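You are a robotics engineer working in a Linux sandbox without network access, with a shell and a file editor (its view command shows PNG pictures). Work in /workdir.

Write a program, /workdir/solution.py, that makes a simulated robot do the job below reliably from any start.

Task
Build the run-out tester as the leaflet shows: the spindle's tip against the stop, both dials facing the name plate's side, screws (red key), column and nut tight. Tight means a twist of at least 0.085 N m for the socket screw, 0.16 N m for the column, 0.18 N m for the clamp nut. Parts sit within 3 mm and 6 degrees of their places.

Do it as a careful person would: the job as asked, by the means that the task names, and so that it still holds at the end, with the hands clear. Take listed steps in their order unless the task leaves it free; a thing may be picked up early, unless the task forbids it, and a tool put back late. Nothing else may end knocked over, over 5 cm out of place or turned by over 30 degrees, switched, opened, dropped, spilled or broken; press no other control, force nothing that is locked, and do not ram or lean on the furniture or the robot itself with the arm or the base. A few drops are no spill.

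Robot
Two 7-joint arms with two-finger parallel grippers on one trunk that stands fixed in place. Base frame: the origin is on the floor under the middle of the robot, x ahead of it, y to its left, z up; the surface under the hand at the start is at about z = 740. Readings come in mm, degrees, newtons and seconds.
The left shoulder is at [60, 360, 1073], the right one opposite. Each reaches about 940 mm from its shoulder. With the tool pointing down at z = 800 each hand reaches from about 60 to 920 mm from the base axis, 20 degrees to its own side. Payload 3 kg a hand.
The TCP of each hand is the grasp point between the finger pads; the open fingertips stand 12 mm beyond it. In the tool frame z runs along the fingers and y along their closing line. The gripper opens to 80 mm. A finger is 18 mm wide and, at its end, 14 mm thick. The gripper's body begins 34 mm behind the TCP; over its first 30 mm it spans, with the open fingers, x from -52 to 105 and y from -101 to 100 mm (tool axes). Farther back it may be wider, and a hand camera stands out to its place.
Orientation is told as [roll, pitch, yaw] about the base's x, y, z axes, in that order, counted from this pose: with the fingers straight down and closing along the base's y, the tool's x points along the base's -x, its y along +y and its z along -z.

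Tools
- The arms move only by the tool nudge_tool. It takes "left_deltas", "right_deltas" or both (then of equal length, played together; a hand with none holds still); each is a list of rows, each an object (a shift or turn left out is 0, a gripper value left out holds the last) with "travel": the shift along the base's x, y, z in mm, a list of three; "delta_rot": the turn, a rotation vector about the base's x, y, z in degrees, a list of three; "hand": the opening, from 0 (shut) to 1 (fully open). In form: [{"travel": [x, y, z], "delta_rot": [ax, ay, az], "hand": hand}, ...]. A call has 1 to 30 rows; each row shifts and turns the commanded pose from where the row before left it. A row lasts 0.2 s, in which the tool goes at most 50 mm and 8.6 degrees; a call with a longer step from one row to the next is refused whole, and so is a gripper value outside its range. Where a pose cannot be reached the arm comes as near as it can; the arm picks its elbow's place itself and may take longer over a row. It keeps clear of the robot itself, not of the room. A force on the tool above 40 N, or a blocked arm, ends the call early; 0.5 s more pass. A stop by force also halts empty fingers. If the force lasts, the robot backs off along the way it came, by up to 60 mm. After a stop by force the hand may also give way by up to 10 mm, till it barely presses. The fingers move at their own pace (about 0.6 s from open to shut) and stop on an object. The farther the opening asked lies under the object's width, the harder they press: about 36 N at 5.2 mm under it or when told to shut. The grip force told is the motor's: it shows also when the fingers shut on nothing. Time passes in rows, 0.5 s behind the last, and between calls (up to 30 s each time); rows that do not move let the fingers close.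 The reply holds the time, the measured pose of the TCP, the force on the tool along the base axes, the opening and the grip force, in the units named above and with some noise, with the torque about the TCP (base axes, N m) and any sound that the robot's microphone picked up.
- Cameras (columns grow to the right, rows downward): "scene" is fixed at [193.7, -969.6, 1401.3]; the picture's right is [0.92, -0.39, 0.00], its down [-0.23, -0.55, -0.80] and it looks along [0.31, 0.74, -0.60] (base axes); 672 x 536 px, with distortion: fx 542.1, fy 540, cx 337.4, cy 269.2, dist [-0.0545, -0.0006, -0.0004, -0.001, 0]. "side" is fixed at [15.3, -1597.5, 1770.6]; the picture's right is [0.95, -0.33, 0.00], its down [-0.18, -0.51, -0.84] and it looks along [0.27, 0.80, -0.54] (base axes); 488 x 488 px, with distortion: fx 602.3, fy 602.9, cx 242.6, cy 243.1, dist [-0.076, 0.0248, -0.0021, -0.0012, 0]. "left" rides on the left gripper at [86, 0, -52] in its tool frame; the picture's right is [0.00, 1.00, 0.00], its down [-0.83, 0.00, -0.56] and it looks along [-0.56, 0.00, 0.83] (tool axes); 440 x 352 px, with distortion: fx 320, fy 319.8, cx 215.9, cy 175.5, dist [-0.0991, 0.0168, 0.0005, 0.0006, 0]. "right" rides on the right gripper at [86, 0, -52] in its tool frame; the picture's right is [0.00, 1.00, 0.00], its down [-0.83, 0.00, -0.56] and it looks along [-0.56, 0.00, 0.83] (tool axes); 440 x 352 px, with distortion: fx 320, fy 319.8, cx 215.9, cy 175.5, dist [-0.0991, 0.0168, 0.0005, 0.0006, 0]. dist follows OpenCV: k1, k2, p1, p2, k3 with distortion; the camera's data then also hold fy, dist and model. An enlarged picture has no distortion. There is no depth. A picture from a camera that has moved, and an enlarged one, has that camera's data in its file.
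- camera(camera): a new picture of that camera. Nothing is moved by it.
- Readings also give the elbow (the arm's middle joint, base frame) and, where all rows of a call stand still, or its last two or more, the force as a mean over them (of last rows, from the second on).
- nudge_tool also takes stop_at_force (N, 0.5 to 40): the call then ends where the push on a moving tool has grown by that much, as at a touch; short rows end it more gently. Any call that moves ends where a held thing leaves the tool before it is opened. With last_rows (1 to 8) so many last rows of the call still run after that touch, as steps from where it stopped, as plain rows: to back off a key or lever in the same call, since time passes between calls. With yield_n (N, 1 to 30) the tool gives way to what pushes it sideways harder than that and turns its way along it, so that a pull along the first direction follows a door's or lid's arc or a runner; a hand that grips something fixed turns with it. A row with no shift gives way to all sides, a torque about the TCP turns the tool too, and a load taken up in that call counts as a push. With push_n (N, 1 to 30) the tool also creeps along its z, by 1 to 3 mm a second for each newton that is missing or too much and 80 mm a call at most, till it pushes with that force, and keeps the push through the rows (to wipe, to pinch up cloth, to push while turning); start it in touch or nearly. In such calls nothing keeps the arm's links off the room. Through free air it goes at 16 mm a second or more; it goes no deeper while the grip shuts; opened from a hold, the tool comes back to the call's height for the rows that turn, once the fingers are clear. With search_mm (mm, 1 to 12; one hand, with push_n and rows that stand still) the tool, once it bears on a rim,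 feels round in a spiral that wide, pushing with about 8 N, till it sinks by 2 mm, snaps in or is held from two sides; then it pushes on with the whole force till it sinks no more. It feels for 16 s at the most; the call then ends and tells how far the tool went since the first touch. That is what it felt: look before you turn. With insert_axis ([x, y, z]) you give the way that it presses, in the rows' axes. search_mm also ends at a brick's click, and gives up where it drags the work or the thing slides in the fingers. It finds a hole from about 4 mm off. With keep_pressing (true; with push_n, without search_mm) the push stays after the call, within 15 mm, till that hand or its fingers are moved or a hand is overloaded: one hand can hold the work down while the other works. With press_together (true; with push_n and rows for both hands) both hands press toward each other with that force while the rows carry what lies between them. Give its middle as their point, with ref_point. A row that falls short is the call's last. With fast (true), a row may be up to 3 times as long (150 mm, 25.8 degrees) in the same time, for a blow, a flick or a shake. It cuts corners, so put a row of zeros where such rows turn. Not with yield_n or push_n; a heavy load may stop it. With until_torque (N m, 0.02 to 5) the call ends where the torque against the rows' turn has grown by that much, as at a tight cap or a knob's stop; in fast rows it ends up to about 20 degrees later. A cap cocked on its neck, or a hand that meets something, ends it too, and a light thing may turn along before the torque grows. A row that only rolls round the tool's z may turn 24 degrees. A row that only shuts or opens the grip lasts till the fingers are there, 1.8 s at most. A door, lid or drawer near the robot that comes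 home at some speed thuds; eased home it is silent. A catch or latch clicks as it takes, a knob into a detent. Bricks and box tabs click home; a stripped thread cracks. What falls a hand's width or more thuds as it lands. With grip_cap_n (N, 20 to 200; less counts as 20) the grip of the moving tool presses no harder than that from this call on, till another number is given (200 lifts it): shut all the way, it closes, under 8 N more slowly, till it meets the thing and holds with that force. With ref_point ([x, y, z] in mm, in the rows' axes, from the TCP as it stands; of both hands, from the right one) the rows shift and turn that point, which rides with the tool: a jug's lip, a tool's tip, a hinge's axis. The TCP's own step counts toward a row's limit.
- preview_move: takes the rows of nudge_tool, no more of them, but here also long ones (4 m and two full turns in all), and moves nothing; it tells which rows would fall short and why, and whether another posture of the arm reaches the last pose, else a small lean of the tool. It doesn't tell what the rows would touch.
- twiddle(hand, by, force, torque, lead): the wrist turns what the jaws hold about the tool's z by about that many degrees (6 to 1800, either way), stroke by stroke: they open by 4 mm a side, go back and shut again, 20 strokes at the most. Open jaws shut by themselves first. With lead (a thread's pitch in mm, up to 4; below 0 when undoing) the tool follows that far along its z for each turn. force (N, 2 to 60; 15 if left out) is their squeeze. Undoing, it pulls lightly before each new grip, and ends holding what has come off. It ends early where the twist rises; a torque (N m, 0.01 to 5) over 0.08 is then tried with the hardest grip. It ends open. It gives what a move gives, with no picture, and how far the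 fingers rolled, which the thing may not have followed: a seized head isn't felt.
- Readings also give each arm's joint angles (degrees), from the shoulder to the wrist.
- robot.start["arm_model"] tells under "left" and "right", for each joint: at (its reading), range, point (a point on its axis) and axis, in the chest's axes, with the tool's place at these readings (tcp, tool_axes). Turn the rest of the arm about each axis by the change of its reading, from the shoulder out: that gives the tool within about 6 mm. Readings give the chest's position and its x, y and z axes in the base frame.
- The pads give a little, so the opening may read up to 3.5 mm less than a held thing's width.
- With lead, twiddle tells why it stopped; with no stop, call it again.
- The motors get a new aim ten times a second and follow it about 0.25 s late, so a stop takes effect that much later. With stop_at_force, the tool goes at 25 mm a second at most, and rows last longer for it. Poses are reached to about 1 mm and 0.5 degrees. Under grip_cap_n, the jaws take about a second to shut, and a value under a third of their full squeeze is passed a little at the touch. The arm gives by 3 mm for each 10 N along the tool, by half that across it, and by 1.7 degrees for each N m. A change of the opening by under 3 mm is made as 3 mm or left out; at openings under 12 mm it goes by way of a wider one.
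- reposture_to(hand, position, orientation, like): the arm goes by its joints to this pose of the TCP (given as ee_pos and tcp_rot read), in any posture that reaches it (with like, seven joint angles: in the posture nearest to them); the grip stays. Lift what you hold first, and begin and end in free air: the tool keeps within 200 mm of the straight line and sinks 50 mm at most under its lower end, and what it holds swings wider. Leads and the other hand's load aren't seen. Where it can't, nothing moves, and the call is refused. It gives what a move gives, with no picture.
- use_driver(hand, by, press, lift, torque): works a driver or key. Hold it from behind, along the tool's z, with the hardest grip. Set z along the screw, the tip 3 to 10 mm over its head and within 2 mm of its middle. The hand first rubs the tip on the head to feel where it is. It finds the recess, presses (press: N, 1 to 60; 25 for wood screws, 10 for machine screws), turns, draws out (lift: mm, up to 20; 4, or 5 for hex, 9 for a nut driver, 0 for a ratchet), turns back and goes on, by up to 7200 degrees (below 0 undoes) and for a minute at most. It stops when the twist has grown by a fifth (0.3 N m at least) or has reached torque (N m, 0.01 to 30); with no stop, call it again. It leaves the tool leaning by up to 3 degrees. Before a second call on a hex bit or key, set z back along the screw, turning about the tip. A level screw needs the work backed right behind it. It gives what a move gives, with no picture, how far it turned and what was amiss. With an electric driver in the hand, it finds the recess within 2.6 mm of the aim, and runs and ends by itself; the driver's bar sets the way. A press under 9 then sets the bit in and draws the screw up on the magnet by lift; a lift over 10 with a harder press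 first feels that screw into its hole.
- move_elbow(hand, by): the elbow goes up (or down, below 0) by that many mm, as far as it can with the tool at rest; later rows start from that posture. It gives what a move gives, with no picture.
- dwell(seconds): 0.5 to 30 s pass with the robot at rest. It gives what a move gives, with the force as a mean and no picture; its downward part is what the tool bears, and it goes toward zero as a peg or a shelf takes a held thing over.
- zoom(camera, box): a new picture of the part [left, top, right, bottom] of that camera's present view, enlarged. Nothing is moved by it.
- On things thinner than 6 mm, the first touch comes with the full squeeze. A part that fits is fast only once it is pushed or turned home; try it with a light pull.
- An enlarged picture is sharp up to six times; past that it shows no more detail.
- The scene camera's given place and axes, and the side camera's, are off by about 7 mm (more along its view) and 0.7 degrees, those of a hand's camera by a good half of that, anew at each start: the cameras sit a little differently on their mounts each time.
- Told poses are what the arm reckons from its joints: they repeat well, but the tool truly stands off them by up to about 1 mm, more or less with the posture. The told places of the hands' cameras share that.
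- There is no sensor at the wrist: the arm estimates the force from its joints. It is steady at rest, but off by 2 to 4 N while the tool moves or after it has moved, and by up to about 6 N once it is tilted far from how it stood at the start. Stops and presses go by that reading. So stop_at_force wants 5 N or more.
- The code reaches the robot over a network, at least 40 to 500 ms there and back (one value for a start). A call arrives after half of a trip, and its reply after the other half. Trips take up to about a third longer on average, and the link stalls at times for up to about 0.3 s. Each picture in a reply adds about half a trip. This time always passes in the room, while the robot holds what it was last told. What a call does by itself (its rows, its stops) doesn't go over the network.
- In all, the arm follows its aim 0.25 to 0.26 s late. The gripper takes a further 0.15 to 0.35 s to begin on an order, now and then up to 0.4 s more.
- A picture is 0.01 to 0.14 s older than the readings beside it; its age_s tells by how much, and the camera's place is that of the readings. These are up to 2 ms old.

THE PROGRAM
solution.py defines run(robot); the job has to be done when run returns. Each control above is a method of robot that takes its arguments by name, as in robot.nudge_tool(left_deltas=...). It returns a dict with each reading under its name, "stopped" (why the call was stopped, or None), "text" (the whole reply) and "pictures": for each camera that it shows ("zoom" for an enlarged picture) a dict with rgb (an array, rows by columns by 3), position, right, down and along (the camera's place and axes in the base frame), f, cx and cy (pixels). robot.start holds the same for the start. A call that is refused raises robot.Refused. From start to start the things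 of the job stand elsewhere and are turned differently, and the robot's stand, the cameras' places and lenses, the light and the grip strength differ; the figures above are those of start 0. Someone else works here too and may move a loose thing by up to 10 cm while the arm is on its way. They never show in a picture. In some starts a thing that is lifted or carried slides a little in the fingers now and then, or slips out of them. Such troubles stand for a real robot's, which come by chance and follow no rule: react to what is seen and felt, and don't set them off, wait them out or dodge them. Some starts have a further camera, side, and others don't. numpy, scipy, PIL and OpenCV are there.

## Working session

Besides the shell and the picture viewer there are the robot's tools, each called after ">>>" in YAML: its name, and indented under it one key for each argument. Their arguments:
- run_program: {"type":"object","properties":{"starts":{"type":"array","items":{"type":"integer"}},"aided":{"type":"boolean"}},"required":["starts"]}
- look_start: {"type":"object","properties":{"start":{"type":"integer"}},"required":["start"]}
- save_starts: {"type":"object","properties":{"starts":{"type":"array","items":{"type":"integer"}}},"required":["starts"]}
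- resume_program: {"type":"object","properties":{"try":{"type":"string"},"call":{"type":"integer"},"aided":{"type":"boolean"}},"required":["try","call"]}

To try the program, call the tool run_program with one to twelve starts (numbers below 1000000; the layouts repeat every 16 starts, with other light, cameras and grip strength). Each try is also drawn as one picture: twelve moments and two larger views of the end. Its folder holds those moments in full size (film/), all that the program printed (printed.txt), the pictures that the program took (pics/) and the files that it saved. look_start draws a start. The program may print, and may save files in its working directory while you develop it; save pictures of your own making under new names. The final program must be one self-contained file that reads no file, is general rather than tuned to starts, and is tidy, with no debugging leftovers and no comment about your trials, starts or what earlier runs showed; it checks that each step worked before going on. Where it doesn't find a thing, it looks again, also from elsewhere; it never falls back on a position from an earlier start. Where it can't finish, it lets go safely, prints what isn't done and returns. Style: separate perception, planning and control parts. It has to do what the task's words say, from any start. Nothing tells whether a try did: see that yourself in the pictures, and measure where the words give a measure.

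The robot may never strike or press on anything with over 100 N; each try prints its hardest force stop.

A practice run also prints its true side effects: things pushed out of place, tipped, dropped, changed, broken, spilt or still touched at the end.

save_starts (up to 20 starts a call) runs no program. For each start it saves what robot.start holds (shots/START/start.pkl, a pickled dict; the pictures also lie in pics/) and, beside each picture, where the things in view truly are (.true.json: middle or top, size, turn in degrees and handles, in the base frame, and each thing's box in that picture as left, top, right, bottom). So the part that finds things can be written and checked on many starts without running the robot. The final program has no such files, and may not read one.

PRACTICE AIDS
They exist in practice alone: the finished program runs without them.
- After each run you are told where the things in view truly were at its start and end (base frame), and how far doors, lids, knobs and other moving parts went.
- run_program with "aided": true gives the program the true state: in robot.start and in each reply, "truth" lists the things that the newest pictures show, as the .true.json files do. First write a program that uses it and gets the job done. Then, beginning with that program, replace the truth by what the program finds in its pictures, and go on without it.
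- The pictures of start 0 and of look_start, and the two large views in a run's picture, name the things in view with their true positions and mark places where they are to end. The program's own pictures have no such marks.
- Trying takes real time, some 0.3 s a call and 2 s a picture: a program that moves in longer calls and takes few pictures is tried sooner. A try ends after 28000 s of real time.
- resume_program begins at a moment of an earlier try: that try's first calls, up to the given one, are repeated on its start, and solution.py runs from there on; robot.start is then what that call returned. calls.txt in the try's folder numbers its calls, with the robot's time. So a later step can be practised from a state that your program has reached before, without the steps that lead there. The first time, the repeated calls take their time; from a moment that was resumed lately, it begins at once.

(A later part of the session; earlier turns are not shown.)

View /tmp/m.png

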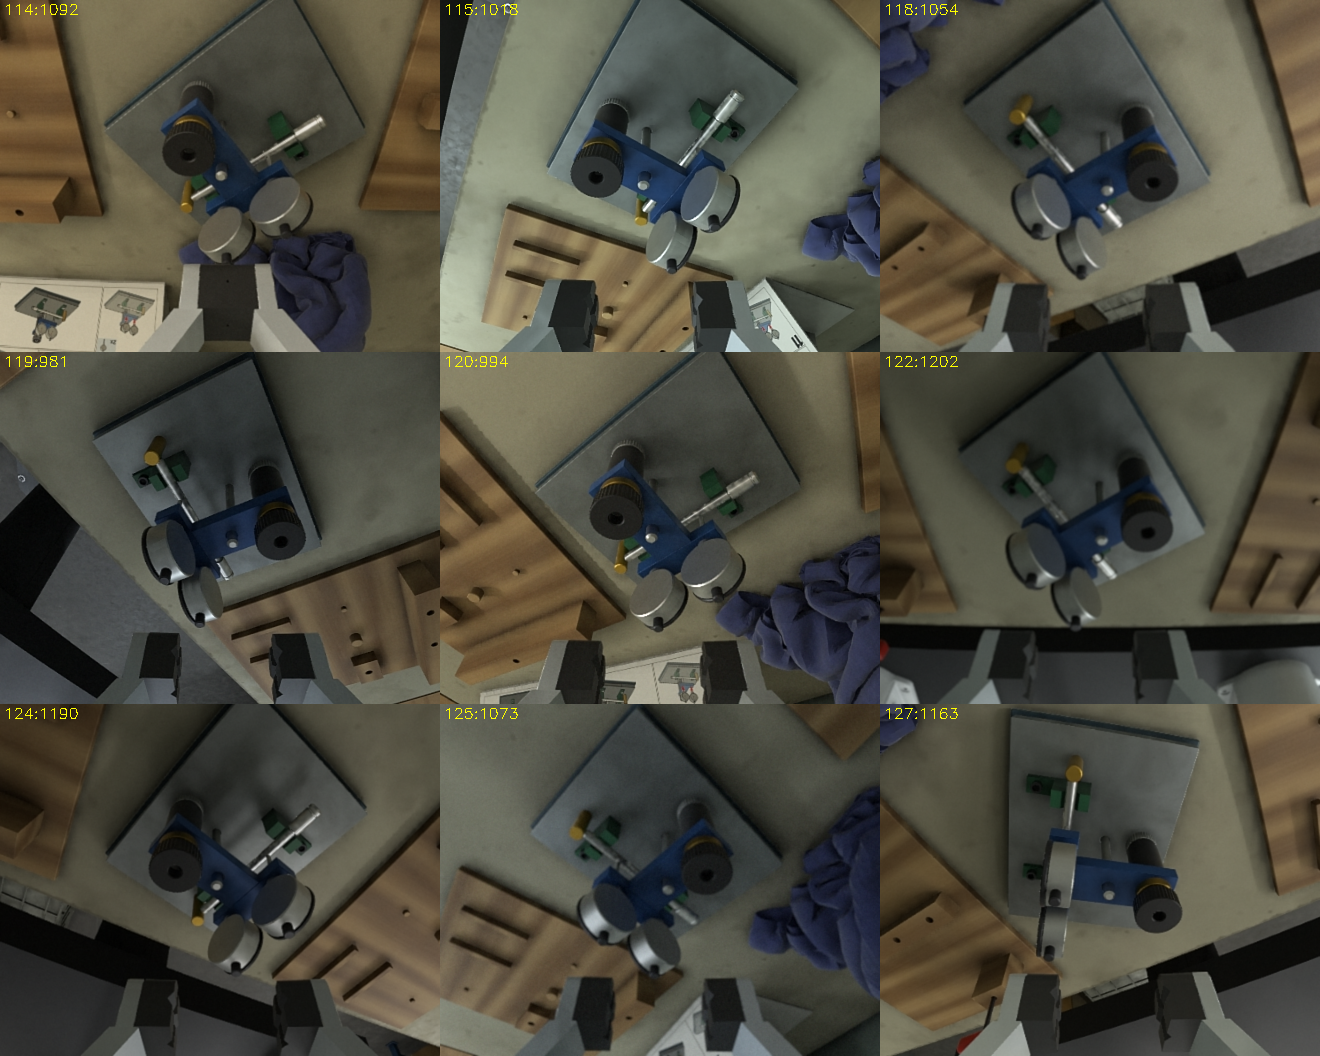

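```bash
cd /workdir; grep -n "=====\|!" runs/044_start118/log.txt | grep -A4 -B1 "column" | cut -c1-120 | head -12; grep -n "=====\|!" runs/044_start120/log.txt | grep -A2 "column" | cut -c1-120| head; grep -n "=====\|!" runs/044_start114/log.txt | grep "sleeve\|washer\|arm" | cut -c1-120
```

```text
212:[482 t736 c99] ===== finish spindle 41min
215:[492 t751 c99] ===== put column 42min
220:[505 t781 c110]   ! close_in the column was missed
221:[505 t781 c110]   ! put the column was missed
222:[505 t781 c110] ===== put column 42min
227:[517 t801 c116]   ! close_in the column was missed
228:[517 t801 c116]   ! put the column was missed
236:[530 t812 c117] ===== put column 43min
253:[576 t883 c125] ===== finish column 46min
276:[658 t1016 c126] ===== put sleeve 51min
288:[685 t1060 c130] ===== put gauge arm 52min
306:[720 t1102 c133] ===== put washer 54min
204:[474 t786 c101] ===== put column 37min
209:[487 t810 c107]   ! close_in the column was missed
210:[487 t810 c107]   ! put the column was missed
211:[487 t810 c107] ===== put column 38min
229:[534 t892 c114] ===== finish column 41min
258:[640 t1072 c115] ===== put sleeve 48min
270:[669 t1117 c119] ===== put gauge arm 49min
237:[609 t994 c119] ===== put sleeve 49min
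252:[637 t1041 c122]   ! lower the sleeve did not go in
253:[637 t1041 c122]   ! put the sleeve did not go in
254:[637 t1041 c122] ===== put sleeve 51min
261:[651 t1063 c123] ===== put gauge arm 52min
277:[686 t1111 c125] ===== put washer 54min
289:[715 t1159 c127]   ! lower the washer did not go in
290:[715 t1159 c127]   ! put the washer did not go in
291:[715 t1159 c127] ===== put washer 55min
298:[725 t1174 c127]   ! lower the washer did not go in
299:[725 t1174 c127]   ! put the washer did not go in
307:[746 t1201 c129] ===== put washer 57min
417:[1069 t1748 c172]   ! inspect the gauge arm has turned
```

```bash
cd /workdir; cat src/85_handling.py src/89_tightening.py
```

```text
# ======================================================================================
# Control: taking parts, passing them from hand to hand, and laying them down
# ======================================================================================

FROM_THE_OPEN = 9.0     # about what a plan costs at most for a part that lies in the open


class Handler:
    def __init__(self, rig, world, mover, eyes):
        self.rig, self.world, self.mover, self.eyes = rig, world, mover, eyes
        self.planner = Planner(world, rig.arms)

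    def fetch(self, part, goals, entry, coaxial=False):
        """Gets a part into a hand that can put it at one of the goals, and returns that hand's arm."""
        for arm in self.rig.arms:
            if arm.load is part:
                if (arm.grasp.coaxial or not coaxial) and self.planner.put(arm, goals, entry):
                    return arm
                plan = self.planner.pass_on(arm, goals, entry, coaxial)
                if plan:
                    return self.hand_over(part, plan)
            if arm.load:
                self.put_down(arm)
        plan = self.uncover(part, goals, entry, coaxial)
        self.pick(part, plan.take)
        return self.hand_over(part, plan) if plan.give else plan.take.arm

    def uncover(self, part, goals, entry, coaxial):
        """Finds a part and moves what is in the way, or the part itself, till there is a good plan for it."""
        moved = []
        while len(moved) < 5:
            self.eyes.locate(part)
            others = [other for other in self.world.loose() if other.T is not None and other not in moved + [part]
                      and other.kind is not KEY]
            on_top = lying_on(part, others)
            if on_top:
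                moved.append(on_top[0])
                self.eyes.locate(on_top[0])
                self.lay_aside(on_top[0])
                continue
            plan = self.planner.plan(part, goals, entry, coaxial)
            if plan and (plan.cost < FROM_THE_OPEN + 2 or part in moved):
                return plan
            limit = plan.cost - FROM_THE_OPEN if plan else np.inf
            neighbours = [] if plan else [other for other in sorted(others, key=part.distance_to) if part.distance_to(other) < 40]
            nuisance = next((each for each in [part] + neighbours if moved.count(each) < 2 and self.lay_aside(each, limit)), None)
            if nuisance:
                moved.append(nuisance)
            elif plan:
                return plan
            else:
                break
        raise Failure(f"no grasp of the {part.kind.name} was found")

    def lay_aside(self, part, limit=np.inf):
        """Moves a part into the open; tells whether there was a way to that costs less than limit."""
        plan = self.planner.aside(part)
        if plan is None or plan.cost > limit:
            return False
        self.pick(part, plan.take)
        self.lay_down(plan.put, LIFT)
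        return True

    def approach(self, contact, T):
        """Travels to the pose T before a contact. One that cannot be got to is shunned from then on."""
        try:
            self.mover.travel(contact.arm, T, contact.posture, contact.T)
        except Failure:
            self.planner.shunned.append((contact.arm, contact.T))
            raise

    def pick(self, part, contact):
        arm = contact.arm
        self.mover.park(self.rig.other(arm))
        self.rig.grip(arm, contact.opening)
        self.approach(contact, backed(contact.T, STAND_OFF))
        before = part.T
        self.eyes.sight(arm, part)
        self.world.set_down(part)
        self.close_in(part, contact, shifted(contact.T, (part.T @ inverse(before) @ contact.T - contact.T)[:3, 3]))
        self.mover.rise(arm)
        if not contact.grasp.rough:
            self.eyes.in_hand(arm)

    def close_in(self, part, contact, T):
        """Goes straight in to the tool pose T and shuts the jaws on the part."""
        arm, width = contact.arm, contact.grasp.width
        self.mover.slide(arm, backed(T, 22))
        goal = shifted(T, (arm.aim[:3, 3] - arm.T[:3, 3]) * (1, 1, 0))
        gently = self.world.height(apply(T, hand_shape(arm.width).corners)) < 4
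        self.rig.play(arm, glide(arm.aim, backed(goal, 4), 4.5) + glide(backed(goal, 4), goal, 1.4 if gently else 4.5), stop_at_force=10)
        tips = apply(arm.T, hand_shape(arm.width).corners)
        deep_enough = contact.grasp.spot + (T - arm.T)[:3, 3] @ T[:3, 2] < 10.6 or self.world.height(tips) < 2
        if gap(arm.T, T)[0] < 3 and deep_enough:
            self.rig.grip(arm, 0)
            if (2 if contact.grasp.rough else width - 3.8) < arm.width < width + 2.5:
                missed = apply(inverse(arm.T), T[:3, 3]) * (1, 0, 1)
                arm.pinch = arm.width if contact.grasp.rough else width
                return arm.holds(part, arm.T @ pose(missed) @ inverse(contact.grasp.T))
            self.rig.grip(arm, contact.opening)
            self.eyes.misses.append((part, part.T))
        self.planner.shunned.append((arm, contact.T))
        self.mover.slide(arm, backed(arm.aim, STAND_OFF))
        raise Failure(f"the {part.kind.name} was missed")

    def hand_over(self, part, plan):
        giver, taker = plan.give.arm, plan.receive.arm

        def target(room_needed):
            T = part.T @ inverse(plan.give.part_pose) @ plan.receive.T
            if self.mover.room(taker, part).around(hand_shape(plan.receive.opening), T, 2) < room_needed:
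                raise Failure(f"the {part.kind.name} has slid in the fingers")
            return T

        self.mover.park(taker)
        self.rig.grip(taker, plan.receive.opening)
        self.mover.travel(giver, plan.give.T, plan.give.posture)
        self.eyes.in_hand(giver)
        T = target(0.5)
        self.mover.travel(taker, backed(T, STAND_OFF), plan.receive.posture, T)
        try:
            self.eyes.sight(taker, part)
            giver.holds(part, part.T)
            self.close_in(part, plan.receive, target(-1.5))
        except Failure:
            self.mover.slide(taker, backed(taker.aim, 60), 5.0, 12.0)
            self.put_down(giver)
            raise
        self.let_go(giver, plan.give.opening)
        self.mover.park(giver)
        self.eyes.in_hand(taker)
        return taker

    def let_go(self, arm, opening):
        arm.holds(None)
        self.rig.grip(arm, opening)
        self.mover.slide(arm, backed(arm.aim, 15), 5.0)
        self.mover.slide(arm, backed(arm.aim, STAND_OFF - 15))

    def lay_down(self, contact, lift, above=30):
        """Comes down from above to a contact that is lift over the floor, till the part or a finger touches; lets go there."""
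        arm = contact.arm
        self.approach(contact, shifted(contact.T, above * Z))
        if self.mover.slide(arm, shifted(contact.T, 12 * Z), 4.0, 8.0):
            self.mover.slide(arm, shifted(contact.T, -(lift + 0.5) * Z), 2.0, 6.0)
        self.let_go(arm, contact.opening)

    def put_down(self, arm):
        """Lays what a hand holds in the open: if need be with the fingers straight down, however the part then lies.

        It feels its way down from well above, as the part may hang lower in the fingers than is known."""
        part, R = arm.load, arm.load.T[:3, :3]
        upright = aligning(arm.T[:3, 2], -Z) @ R
        self.mover.park(self.rig.other(arm))
        for level, lift in ((at_rest(part.kind, R), LIFT), (at_rest(part.kind, upright), LIFT), (upright, 13)):
            contact = self.planner.put(arm, resting_places(self.world, part, level, lift))
            if contact:
                return self.lay_down(contact, lift, 60)
        raise Failure(f"no place was found for the {part.kind.name}")
# ======================================================================================
# Control: tightening
# ======================================================================================

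SEATED = 2.2        # how far a threaded part may seem to stand above its seat and yet be down
LOOK_OVER = 18.0    # how high the key's tip is over a socket while that is looked at
KEY_TWIST = 0.3     # N m; the wrist's own friction counts toward it
PECKS = ((0, 0), (0, 0), (0, 0), (0.8, 0), (-0.8, 0))       # where the key tries for a socket, in turn


class Tightener:
    def __init__(self, rig, world, mover, eyes, fitter):
        self.rig, self.world, self.mover, self.eyes, self.fitter = rig, world, mover, eyes, fitter
        self.handler, self.planner = fitter.handler, fitter.handler.planner

    def free_arc(self, arm, start, about, angle, step):
        """As much of a turn about the vertical through a point, from a pose on, as the room and the wrist allow."""
        room, hand = self.mover.room(arm), hand_shape(arm.width + 8)
        path = arc(start, about, np.clip(angle, *arm.chain.roll_left(arm.joints)), step)
        return list(itertools.takewhile(lambda T: room.around(hand, T, 3) > 2, path))

    # ---- with the key

    def drive(self, seat, key):
        """Runs a socket screw down with the key, stroke by stroke, and tightens it."""
        base, head = self.world.base, seat.T[:3, 3] + (SCREW_LENGTH + seat.thread.length) * Z
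        arm = self.fitter.bring(key, base, [pose(head + 6 * Z, turn(Z, yaw)) for yaw in range(0, 360, 30)], 0, coaxial=True).arm
        try:
            socket = self.find_socket(arm, apply(seat.part.T, SCREW_LENGTH * Z))
            self.feel_tip(arm, socket)
            self.run_down(arm, socket, seat.thread)
        finally:
            self.draw_out(arm)
        if self.eyes.height_over(arm, seat) > SEATED:
            raise Failure("the socket screw is not down")

    def draw_out(self, arm):
        """Lifts the key out of a socket; where it binds, it is eased round."""
        for angle in (-4, -4, 12):
            if self.mover.slide(arm, shifted(arm.aim, LOOK_OVER * Z), 4.0, 12.0):
                return
            self.mover.slide(arm, arm.aim @ spin(Z, angle))

    def with_tip_at(self, arm, point, yaw=None):
        """The tool pose that has the key upright, its tip at a point and its handle along yaw."""
        return pose(point, turn(Z, heading(arm.load.T[:3, 0]) if yaw is None else yaw)) @ inverse(arm.hold)

    def swing_over(self, arm, socket, angle):
        """Lifts the key to where the camera sees the socket past it, and turns it by up to so much."""
        lift = glide(arm.aim, shifted(arm.aim, (socket[2] + LOOK_OVER - arm.load.T[2, 3]) * Z), 8.0)
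        self.rig.play(arm, lift + lift[-1:] + self.free_arc(arm, lift[-1], socket, angle, 25), fast=True)

    def find_socket(self, arm, near):
        """The middle of a screw's socket, as seen from two sides."""
        lines = [self.eyes.socket(arm, near)[0]]
        self.swing_over(arm, near, 160 if arm.chain.roll_left(arm.joints)[1] > 120 else -160)
        lines.append(self.eyes.socket(arm, near)[0])
        if angle_between(lines[0][1], lines[1][1]) < 15 or np.linalg.norm(crossing(lines) - near) > 8:
            raise Failure("the screw's socket could not be placed")
        return crossing(lines)

    def feel_tip(self, arm, socket):
        """The camera tells on which sight line the key's tip is; a touch on the screw's rim tells how far along."""
        key = arm.load
        self.mover.slide(arm, self.with_tip_at(arm, socket + 6 * Z + 3.5 * key.T[:3, 1]), 6.0)
        if self.mover.slide(arm, shifted(arm.aim, -13 * Z), 1.2, 6.0):
            raise Failure("the key did not meet the screw")
        sight = key.T[:3, 3] - apply(arm.T, arm.camera.place)
        arm.holds(key, shifted(key.T, sight / sight[2] * (socket[2] + COUNTERSINK - key.T[2, 3])))

    def run_down(self, arm, socket, thread):
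        """Before each stroke the socket is looked at: for how its flats stand, and for how far down it has gone."""
        misses, spare = 0, thread.length + 4
        while misses < len(PECKS) and spare > 0:
            self.swing_over(arm, socket, 360)
            self.mover.straighten(arm)
            sight, flat = self.eyes.socket(arm, socket)
            off = crossing([sight, (socket, Z)]) - socket
            if np.linalg.norm(off[:2]) > 1.6 or abs(off[2]) > 4.5:
                raise Failure("the screw is not where it was")
            socket = socket + 0.5 * off[2] * Z
            if not self.enter(arm, socket + off * (1, 1, 0), flat, PECKS[misses]):
                misses += 1
                continue
            roll = arm.joints[6]
            if self.key_stroke(arm, socket, thread):
                return
            sunk = thread.pitch * abs(arm.joints[6] - roll) / 360
            misses, spare, socket = 0, spare - max(sunk, 0.3), socket - sunk * Z
        raise Failure("the key does not turn the screw")

    def enter(self, arm, socket, flat, offset):
        """Turns the key to suit the socket and lets it down; tells whether it has gone in."""
        yaw = heading(arm.load.T[:3, 0])
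        yaw -= (yaw - flat + 6) % 60 - 6
        over = self.with_tip_at(arm, socket + 4 * Z + turn(Z, yaw) @ (*offset, 0), yaw)
        self.mover.slide(arm, over, 5.0)
        self.mover.slide(arm, shifted(over, (over @ arm.hold - arm.load.T)[:3, 3] - 7 * Z), 2.5)
        height = arm.load.T[2, 3] - socket[2]
        if height > 3.3:
            arm.holds(arm.load, shifted(arm.load.T, -(height + 1.5) * Z))
            raise Failure("the key has slid in the fingers")
        return height < 0.35

    def key_stroke(self, arm, socket, thread):
        """Turns the key clockwise as far as it goes; tells whether the screw is tight: it then stops the key again and again."""
        def stopped(angle, step, **options):
            start = shifted(arm.aim, (arm.load.T - arm.aim @ arm.hold)[:3, 3] * (1, 1, 0))
            path = self.free_arc(arm, start, socket, angle, step)
            path = [shifted(T, -thread.pitch * step * count / 360 * Z) for count, T in enumerate(path)]
            return bool(path) and bool(self.rig.play(arm, path, until_torque=KEY_TWIST, **options)["stopped"])

        tight = stopped(-360, 25, fast=True) and stopped(-20, 2) and stopped(-12, 2)
        self.mover.slide(arm, arc(arm.aim, socket, 4, 4)[0])
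        return tight

    # ---- by hand

    def start_thread(self, contact):
        """Turns a part that has just been set on its thread for as far as there is room, so that the thread takes."""
        arm = contact.arm
        path = self.free_arc(arm, arm.aim, arm.load.T[:3, 3], -90, 6)
        if path:
            self.rig.play(arm, path, until_torque=0.25)

    def tighten(self, seat, gauge_seat):
        """Tightens the column or the nut by hand. The nut would drag the gauge arm round, so the other hand bars that."""
        plan = seat.kind is NUT and self.planner.steadied_strokes(seat.part, seat.thread, gauge_seat)
        plan = plan or self.planner.strokes(seat.part, seat.thread)
        if plan is None:
            raise Failure(f"there is no room to turn the {seat.kind.name}")
        if plan.helper is None:
            self.mover.park(self.rig.other(plan.arm))
            return self.turn_down(seat, plan)
        with self.fitter.fingers_at(plan.helper) as push:
            self.mover.slide(push.arm, shifted(push.T, (push.arm.aim - push.arm.T)[:3, 3]), 1.0, 6.0)
            self.turn_down(seat, plan)

    def turn_down(self, seat, plan):
        """Screws a part down between the fingers, stroke by stroke, till it is tight.

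        The arm's own friction can stop a stroke, so it takes several stops in a row. Weak fingers slip under the
        twist that is tried first; they make more turns than the thread has, and then try the least twist slowly."""
        part, thread, arm, start = seat.part, seat.thread, plan.arm, plan.start
        self.rig.grip(arm, thread.opening)
        self.mover.travel(arm, backed(start, STAND_OFF), plan.posture, start)
        left = self.eyes.height_over(arm, seat)
        start = pose(apply(part.T, thread.grip_height * Z), start[:3, :3])
        self.mover.slide(arm, backed(start, 8), 4.0, 10.0)
        self.mover.settle(arm, start)
        lowest = shifted(arm.aim, -left * Z)

        def stops(count, degrees, span, pace, twist):
            """Whether, within so many degrees, the twist ends so many strokes in a row early."""
            nonlocal left
            streak = 0
            while streak < count and degrees > 0:
                turned, stopped = self.stroke(arm, shifted(lowest, left * Z), span, thread, pace if left < SEATED else 10, twist)
                streak = streak + 1 if stopped and turned < 45 else 0
                left, degrees = max(0.0, left - thread.pitch * turned / 360), degrees - turned
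            return streak == count

        try:
            tight = stops(3, 360 * (thread.length + 2.5) / thread.pitch, plan.span, thread.pace, 1.6 * thread.twist) or \
                stops(2, 400, 40, 3, thread.twist)
        finally:
            self.handler.let_go(arm, thread.opening)
        if self.eyes.height_over(arm, seat) > SEATED or not tight:
            raise Failure(f"the {part.kind.name} did not get tight")

    def stroke(self, arm, start, span, thread, pace, twist):
        """Takes a new grip at a pose and turns clockwise, pace degrees a row, till the twist has grown by so much.

        The hand comes to the pose the same way round, so that the joints' friction does not count as twist.
        Returns how far it turned, and whether the twist stopped it."""
        before = arc(start, start[:3, 3], 4, 4)[-1]
        if self.rig.play(arm, glide(arm.aim, before, turn_step=20) + [start])["stopped"]:
            raise Failure("the hand met something while it took a new grip")
        self.rig.grip(arm, 0)
        if abs(arm.width - thread.width + 1) > 3:
            raise Failure("the fingers did not get their grip")
        reply = self.rig.play(arm, arc(arm.aim, arm.aim[:3, 3], -span, pace), until_torque=twist)
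        turned = gap(start, arm.T)[1]
        self.rig.grip(arm, thread.opening)
        return turned, bool(reply["stopped"])
```

```bash
cd /workdir; sed -n 215,252p runs/044_start118/log.txt | cut -c1-230; echo; sed -n 204,214p runs/044_start120/log.txt | cut -c1-230;  echo; sed -n 244,316p runs/044_start114/log.txt | grep -v "refit" | cut -c1-200
```

```text
[492 t751 c99] ===== put column 42min
[495 t756 c99] refit gauge 0.45 [0. 0. 0.] [0. 0. 0.]
[498 t760 c100] confirm column True 0.98 None [562.3, -434.5, 761.4] z[-0.54, -0.84, -0.08] yaw153
[498 t760 c110] plan column 8.2 r w18 o30 lean16 c0.7 G[10.0, 0.0, 48.0] | l w18 o30 lean0 c0.0 G[0.0, 0.0, 74.0] | HO lean52 [420. -90. 860.]
[502 t777 c110] sight 1.14 [ 0.  -0.1 -0.5] 0.2
[505 t781 c110]   ! close_in the column was missed
[505 t781 c110]   ! put the column was missed
[505 t781 c110] ===== put column 42min
[507 t782 c110] refit gauge 0.44 [0. 0. 0.] [0. 0. 0.]
[510 t786 c111] confirm column True 1.11 None [564.4, -436.3, 761.5] z[-0.57, -0.82, -0.08] yaw152
[510 t786 c116] plan column 6.2 r w18 o30 lean16 c0.3 G[10.0, 0.0, 24.0] | l w18 o30 lean0 c0.0 G[0.0, 0.0, 65.0] | HO lean52 [420. -90. 860.]
[514 t796 c116] sight 1.12 [-0.4 -0.5 -0.1] 0.4
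[517 t801 c116]   ! close_in the column was missed
[517 t801 c116]   ! put the column was missed
[521 t804 c116] refit base 0.46 [-0.  -0.5 -0.7] [ 0.09  0.11 -0.05]
[521 t804 c116] shows guide rod True 0.52
[524 t806 c116] refit base 0.47 [-0.2 -0.1  0.4] [ 0.03 -0.12 -0.02]
[524 t806 c116] shows end stop True 0.70
[527 t808 c117] refit base 0.58 [-0.2 -0.1 -0.3] [-0.12  0.08  0.06]
[530 t812 c117] refit base 0.47 [ 0.  -0.2  0.3] [-0.03 -0.07 -0.05]
[530 t812 c117] shows spindle True 0.57
[530 t812 c117] ===== put column 43min
[532 t816 c117] refit gauge 0.49 [0. 0. 0.] [0. 0. 0.]
[535 t821 c118] confirm column True 1.12 None [564.4, -436.5, 761.4] z[-0.57, -0.82, -0.08] yaw151
[535 t821 c124] plan column 9.0 r w18 o30 lean16 c0.2 G[6.0, 0.0, 62.0] | l w8 o20 lean0 c0.0 G[0.0, 0.0, 87.0] | HO lean52 [420. -90. 860.]
[539 t830 c124] sight 1.11 [ 0.1 -0.2 -0.4] 0.5
[542 t834 c124] gripped w 17.1 missed [-0.2 -0.1  0.2] F [-1.   0.1  0. ]
[544 t836 c124] in_hand 0.43 [0.6, -0.0, -0.5] [-0.  -1.   0.1]
[549 t845 c124] in_hand 0.49 [-0.2, 0.0, 0.3] [-0.   0.7 -0. ]
[553 t851 c125] sight 0.81 [ 0.3  1.1 -0.5] 1.2
[556 t855 c125] gripped w 7.3 missed [ 0.7 -0.  -0. ] F [-1.2  2.  -0.3]
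[561 t862 c125] in_hand 0.54 [-0.5, 0.0, -1.1] [-0.1  0.6  0. ]
[567 t869 c125] in_hand 0.46 [-0.6, -0.1, 0.8] [ 0.1  0.4 -0. ]
[567 t869 c125] refit base 0.53 [0.2 0.7 0.1] [-0.04  0.03  0.21]
[570 t873 c125]     nudge_tool l 5 {'stop_at_force': 8.0} F [0.1, 0.8, -0.7] Tz 0.19 w 7.3 z 860.6 yaw -70 :: stopped in row 5 (left hand): FORCE; 
[571 t874 c125]     nudge_tool l 3 {'insert_axis': [0, 0, -1], 'push_n': 9} F [0.4, -0.4, 2.9] Tz 0.09 w 7.3 z 855.8 yaw -70 :: 
[571 t874 c125] lowered [-0.1 -0.6  0.7] [-0.1 -0.1  0. ] F [ 0.4 -0.4  2.9]
[576 t883 c125] shows column True 0.54

[474 t786 c101] ===== put column 37min
[476 t789 c101] refit gauge 0.42 [0. 0. 0.] [0. 0. 0.]
[479 t793 c102] confirm column True 1.09 None [501.8, -350.2, 761.7] z[0.26, 0.96, -0.08] yaw33
[479 t793 c107] plan column 6.2 r w18 o30 lean16 c0.9 G[10.0, 0.0, 24.0] | l w18 o30 lean0 c0.0 G[0.0, 0.0, 65.0] | HO lean52 [480. 180. 860.]
[484 t805 c107] sight 1.28 [ 0.   0.1 -0.4] 0.2
[487 t810 c107]   ! close_in the column was missed
[487 t810 c107]   ! put the column was missed
[487 t810 c107] ===== put column 38min
[489 t812 c107] refit gauge 0.44 [0. 0. 0.] [0. 0. 0.]
[492 t816 c108] confirm column True 1.05 None [501.9, -350.3, 761.7] z[0.26, 0.96, -0.08] yaw29
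[492 t816 c113] plan column 6.5 r w29 o41 lean18 c0.5 G[8.0, 0.0, 4.0] | l w18 o30 lean0 c0.0 G[0.0, 0.0, 65.0] | HO lean58 [480. 180. 860.]

[629 t1022 c122] in_hand 0.66 [-0.8, 0.1, 1.0] [0.  1.5 0. ]
[629 t1022 c122] offset [ 0.96 -0.14 -0.  ]
[632 t1031 c122]     nudge_tool r 30 {'stop_at_force': 8.0} F [-0.4, -0.3, -2.8] Tz 0.13 w 26.8 z 859.1 yaw 157 :: stopped in row 29 (right hand): FORCE; 
[633 t1033 c122]     nudge_tool r 3 {'insert_axis': [0, 0, -1], 'push_n': 9} F [-3.1, 0.4, 3.8] Tz 0.14 w 26.8 z 854.4 yaw 157 :: 
[634 t1034 c122]     nudge_tool r 3 {'insert_axis': [0, 0, -1], 'push_n': 9} F [-2.2, 2.4, 1.6] Tz 0.07 w 26.8 z 849.6 yaw 157 :: 
[635 t1035 c122]     nudge_tool r 3 {'insert_axis': [0, 0, -1], 'push_n': 9} F [-2.2, 2.0, -0.6] Tz 0.04 w 26.8 z 844.3 yaw 157 :: 
[636 t1036 c122]     nudge_tool r 3 {'insert_axis': [0, 0, -1], 'push_n': 9} F [-3.0, 1.1, -0.8] Tz -0.02 w 26.8 z 836.2 yaw 157 :: 
[637 t1041 c122]   ! lower the sleeve did not go in
[637 t1041 c122]   ! put the sleeve did not go in
[637 t1041 c122] ===== put sleeve 51min
[643 t1046 c122] in_hand 0.65 [0.2, 0.1, -1.6] [-0.2 -1.   0. ]
[643 t1046 c123] offset [ 0.72  0.7  -0.  ]
[647 t1059 c123]     nudge_tool r 14 {'stop_at_force': 8.0} F [1.1, 1.3, -0.4] Tz -0.02 w 26.8 z 824.9 yaw -144 :: stopped in row 14 (right hand): FORCE; 
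[647 t1059 c123] lowered [-0.9 -0.3  1. ] [ 0.1  0.3 -0.1] F [ 1.1  1.3 -0.4]
[651 t1063 c123] shows sleeve True 0.71
[651 t1063 c123] ===== put gauge arm 52min
[657 t1069 c123] shows spindle True 0.68
[662 t1078 c124] confirm gauge arm True 1.49 None [322.2, -213.2, 766.2] z[-0.0, 0.0, 1.0] yaw180
[662 t1078 c124] plan gauge arm 2.0 l w32 o44 lean0 c0.0 G[0.0, -34.0, 3.0] | l w32 o44 lean0 c0.0 G[0.0, -34.0, 3.0]
[668 t1088 c125] sight 1.39 [ 0.7  0.4 -0.2] 0.4
[671 t1094 c125] gripped w 31.9 missed [-0.   0.2  0.2] F [-1.2  0.9  0.8]
[673 t1095 c125] in_hand 0.74 [-0.3, 0.1, 0.0] [ 0.1 -0.2 -0. ]
[679 t1100 c125] in_hand 0.72 [-0.0, -0.1, 0.1] [-0.2  0.2  0.1]
[679 t1100 c125] offset [0.04 0.37 0.  ]
[682 t1107 c125]     nudge_tool l 18 {'stop_at_force': 8.0} F [-0.4, 0.9, 0.1] Tz 0.32 w 31.9 z 833.1 yaw -143 :: stopped in row 18 (left hand): FORCE; 
[682 t1107 c125] lowered [-0.8 -0.6 -0. ] [-0.2 -0.1  0.2] F [-0.4  0.9  0.1]
[686 t1111 c125] shows gauge arm True 0.73
[686 t1111 c125] ===== put washer 54min
[692 t1123 c125] confirm washer True 1.21 None [257.3, -133.1, 750.9] z[-0.49, 0.28, 0.82] yaw-36
[692 t1123 c127] plan washer 3.6 l w28 o40 lean5 c0.2 G[1.0, 0.0, 1.0] | l w28 o40 lean30 c1.9 G[1.0, 0.0, 1.0]
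[698 t1133 c127] sight 1.38 [ 0.9  0.5 -1.9] 1.5
[701 t1138 c127] gripped w 27.2 missed [ 0.1 -0.8  0.3] F [-0.6 -0.3  0.5]
[703 t1140 c127] in_hand 0.70 [0.0, -0.0, -0.6] [-0.  -2.5 -0. ]
[709 t1144 c127] in_hand 0.78 [0.4, -0.0, -0.0] [-0.  -0.5 -0. ]
[709 t1144 c127] offset [-0.23  0.1  -0.  ]
[712 t1150 c127]     nudge_tool l 12 {'stop_at_force': 8.0} F [-0.6, -0.3, 1.9] Tz 0.03 w 27.2 z 851.9 yaw 37 :: stopped in row 9 (left hand): FORCE; 
[713 t1151 c127]     nudge_tool l 3 {'insert_axis': [0, 0, -1], 'push_n': 9} F [-2.1, -0.8, 7.2] Tz 0.03 w 27.2 z 850.9 yaw 37 :: 
[714 t1157 c127]     nudge_tool l 3 {'insert_axis': [0, 0, -1], 'push_n': 12, 'search_mm': 4} F [-0.6, -0.6, 3.3] Tz 0.13 w 27.2 z 851.6 yaw 37 :: the left tool went since the first touch: [-0.6, -0.5
[715 t1159 c127]   ! lower the washer did not go in
[715 t1159 c127]   ! put the washer did not go in
[715 t1159 c127] ===== put washer 55min
[719 t1160 c127] in_hand 0.79 [0.1, -0.0, 0.1] [ 0.  0. -0.]
[719 t1160 c127] offset [-0.53 -0.05 -0.  ]
[722 t1166 c127]     nudge_tool l 13 {'stop_at_force': 8.0} F [-2.0, 0.1, 1.6] Tz 0.13 w 27.2 z 851.8 yaw 37 :: stopped in row 11 (left hand): FORCE; 
[723 t1167 c127]     nudge_tool l 3 {'insert_axis': [0, 0, -1], 'push_n': 9} F [-4.0, -0.6, 7.7] Tz 0.13 w 27.2 z 850.9 yaw 37 :: 
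[724 t1172 c127]     nudge_tool l 3 {'insert_axis': [0, 0, -1], 'push_n': 12, 'search_mm': 4} F [-1.6, 0.9, 4.1] Tz 0.14 w 27.2 z 851.4 yaw 37 :: the left tool went since the first touch: [-0.2, -1.0,
[725 t1174 c127]   ! lower the washer did not go in
[725 t1174 c127]   ! put the washer did not go in
[737 t1193 c128] shows end stop True 0.69
[743 t1199 c129] shows spindle True 0.50
[746 t1201 c129] shows gauge arm True 0.71
[746 t1201 c129] ===== put washer 57min
[752 t1212 c130] confirm washer True 1.51 None [627.7, -122.8, 744.0] z[-0.0, -0.0, 1.0] yaw127
[752 t1212 c130] plan washer 1.1 r w28 o40 lean0 c0.1 G[0.0, 0.0, 12.0] | r w28 o40 lean0 c0.1 G[0.0, 0.0, 12.0]
[756 t1216 c130] sight 1.38 [ 0.5 -0.2 -1. ] 1.4
[759 t1221 c130] gripped w 26.8 missed [0.2 0.3 0.6] F [-0.5  1.4 -0.9]
[761 t1222 c130] in_hand 0.70 [-0.4, -0.1, -0.5] [ 0.1 -1.7  0. ]
[767 t1232 c131] in_hand 0.72 [0.6, 0.1, -1.1] [-0.   2.2 -0. ]
[767 t1232 c131] offset [-0.55 -0.07  0.  ]
```

```bash
cd /workdir; for f in runs/*/printed.txt; do n=$(grep -c "was not found" $f); [ $n -gt 0 ] && echo "$f $n: $(grep 'was not found' $f | head -1 | cut -c1-80) -> $(tail -1 $f | cut -c1-60)"; done; sed -n 262,274p src/80_looking.py; cat dev/debug.py | head -70
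```

```text
runs/026_start2/printed.txt 4: Could not put in the socket screw: the socket screw was not found. -> Not done: put in the socket screw; tighten the socket screw;
runs/032_start77/printed.txt 2: Could not put the key back: the key was not found. -> ABORTED
runs/038_start85/printed.txt 1: Could not put in the dial: the dial was not found. -> ABORTED
runs/038_start86/printed.txt 3: Could not put in the column: the column was not found. -> ABORTED
runs/041_start101/printed.txt 1: Could not put in the spindle: the spindle was not found. -> ABORTED
runs/042_start103/printed.txt 1: Could not tighten the socket screw: the key was not found. -> Not done: tighten the socket screw; put the key back; put in
runs/044_start133/printed.txt 2: Could not put in the clamp nut: the clamp nut was not found. -> ABORTED
                self.forget_moved(views)
                missing = [part] + [other for other in world.loose() if other.T is None and other is not part]
                evidence = self.find(missing, views, world.on_bench)
                if part.T is not None and seen() or any_seen(evidence.places(part.kind, world.on_bench, 3)):
                    return
            if count == 0 and any_seen(self.new_places(part.kind, centre)):
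                return
        if not doubtful:
            raise Failure(f"the {part.kind.name} was not found")
        part.score, part.T = max(doubtful, key=lambda rated: rated[0])
        self.doubts[part] += 1

    def new_places(self, kind, near):
# ---- development only
import pickle, time, traceback, resource
_KINDS={k.name:k for k in PARTS+(BASE,VEE_BOARD,GAUGE_BOARD,LEAFLET)}
_LOG=open('log.txt','w'); _N=[0]; _T=[0.0]; _VIEWS=[]
_W0=time.time(); LIMIT=3000
class Abort(BaseException): pass
def log(*a):
    print(f'[{_N[0]} t{_T[0]:.0f} c{time.process_time():.0f}]',*a,file=_LOG,flush=True)
def _fmt(T): return f'{T[:3,3].round(1).tolist()} z{T[:3,2].round(2).tolist()} yaw{heading(T[:3,0]):.0f}'
_call=Rig.call
def _logged_call(self,tool,**k):
    try: r=_call(self,tool,**k)
    except Failure as f:
        _N[0]+=1; log('REFUSED',f,np.round(k.get('like',0)),[a.joints.round() for a in self.arms]); raise
    _N[0]+=1; _T[0]=r.get('t',_T[0])
    if r.get('truth'): _B['truth']=r['truth']
    if _T[0]>LIMIT: raise Abort
    txt=' | '.join(l for l in r['text'].split('\n') if l and not l.startswith(('left_','right_','chest','t:')) and 'joints allow' not in l and not l.startswith('stops so far')).replace('the commanded pose now lies on the row\'s line, as far along as the tool got','').replace('the force on the tool changed by as much as was asked','FORCE').replace('the commanded pose is now the measured one','')
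    opts={a:b for a,b in k.items() if not a.endswith('deltas')}
    if tool in('camera','zoom') or 'every row is in reach' in txt: return r
    side=k.get('hand') or ('left' if 'left_deltas' in k else 'right'); a=self.arms[side=='right']
    if tool=='reposture_to': opts={}
    opts.pop('fast',None)
    if 'until_torque' in k and 'crack' not in txt and 'sound' not in txt: return r
    if r.get('stopped') or set(opts)-{'stop_at_force'} or tool not in('nudge_tool','reposture_to') or txt or np.linalg.norm(a.force)>7:
        log('   ',tool,side[0],len(k.get(side+'_deltas',[])),opts,'F',a.force.round(1).tolist(),'Tz',a.torque[2],'w',a.width,'z',a.T[2,3].round(1),'yaw',round(heading(-a.T[:3,0])),'::',txt[:600])
    return r
Rig.call=_logged_call
def _things(w): return [(t.kind.name if t.kind.colour!=SOFT else t.shape.corners,t.T) for t in w.fixtures+w.parts]
_view=Eyes.view
def _logged_view(self,arm,points=None):
    v=_view(self,arm,points)
    pic=dict(rgb=cv2.imencode('.png',v.rgb)[1],position=v.told[:3,3],right=v.told[:3,0],down=v.told[:3,1],along=v.told[:3,2],f=v.f[0],fy=v.f[1],cx=v.c[0],cy=v.c[1],dist=v.dist)
    with open('views.pkl','ab') as f: pickle.dump(dict(n=_N[0],truth=_B.pop('truth',None),pic=pic,side=arm.side,place=arm.camera.place,mount=arm.camera.mount,bench=arm.camera.bench,hands=[(a.width,a.T) for a in self.rig.arms],things=_things(self.world),nb=len(self.world.boards)),f)
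    return v
Eyes.view=_logged_view
def _wrap(cls,name,after=None,before=None):
    f=getattr(cls,name)
    def g(self,*a,**k):
        if before: before(self,*a,**k)
        try: r=f(self,*a,**k)
        except Setback as e:
            log('  !',name,e); raise
        if after: after(self,r,*a,**k)
        return r
    setattr(cls,name,g)
_wrap(Eyes,'confirm',lambda s,r,part,point=None,follow=True: log('confirm',part.kind.name,r,f'{part.score:.2f}',None if point is None else point.round(),part.T is not None and _fmt(pose(part.centre,part.T[:3,:3]))))
_wrap(Eyes,'find_base',lambda s,r,v: log('base',_fmt(s.world.base.T),[(t.kind.name,round(float(t.score),2),t.T[:2,3].round().tolist(),round(heading(t.T[:3,0]))) for t in s.world.boards+s.world.scenery]))
_wrap(Eyes,'survey',lambda s,r: log('survey',_fmt(s.world.base.T),[(p.kind.name[:6],round(float(p.score),2)) for p in s.world.parts],'MB',resource.getrusage(0).ru_maxrss//1000))
_wrap(Mover,'travel')
_wrap(Evidence,'heed',lambda s,r,ch: log('sweep',[round(float(c.mean()),4) for c in ch]))
def save_state(job,tag):
    rig,world=job.rig,job.world
    log('=====',tag,f'{(time.time()-_W0)/60:.0f}min')
    idx=lambda p: None if p is None else world.parts.index(p)
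    if not _B.get('saved'): pickle.dump({k:v for k,v in rig.robot.start.items()},open('start.pkl','wb')); _B['saved']=1
    if job.eyes.first_views and not _B.get('first'):
        _B['first']=1; pickle.dump(([(dict(rgb=v.rgb,position=v.told[:3,3],right=v.told[:3,0],down=v.told[:3,1],along=v.told[:3,2],f=v.f[0],fy=v.f[1],cx=v.c[0],cy=v.c[1],dist=v.dist),v.camera is rig.arms[1].camera,[h.T for h in v.hands]) for v in job.eyes.first_views],[(t.kind.name,t.T) for t in job.eyes.first_places]),open('first.pkl','wb'))
    pickle.dump(dict(n=_N[0],things=_things(world),built=[idx(p) for p in world.built],scores=[t.score for t in world.fixtures],
        places=[a.camera.place for a in rig.arms],arms=[(a.camera.mount,a.camera.bench,idx(a.load),a.hold,a.aim,a.pinch) for a in rig.arms],
        seats=[(idx(s.part),s.finished) for ss in job.steps for s in ss],flags=(job.surveyed,job.key_out,job.inspected)),open(f'state_{_N[0]}.pkl','wb'))
def _thing(k,T): return Thing(_KINDS[k] if isinstance(k,str) else Kind('rag',Shape(8,SOFT).solid(k),SOFT),T)
def load_world(d):
    th=[_thing(*t) for t in d['things']]; w=World(); n=len(w.parts); nb=d.get('nb',2)
    w.base,w.boards,w.scenery,w.parts=th[0],th[1:1+nb],th[1+nb:-n],th[-n:]; w.built=[w.parts[i] for i in d.get('built',[])]
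    return w
def load_job(robot,path):
    import os
    d=pickle.load(open(path,'rb')); now=robot.start; _N[0]=d['n']
    class Proxy:
```

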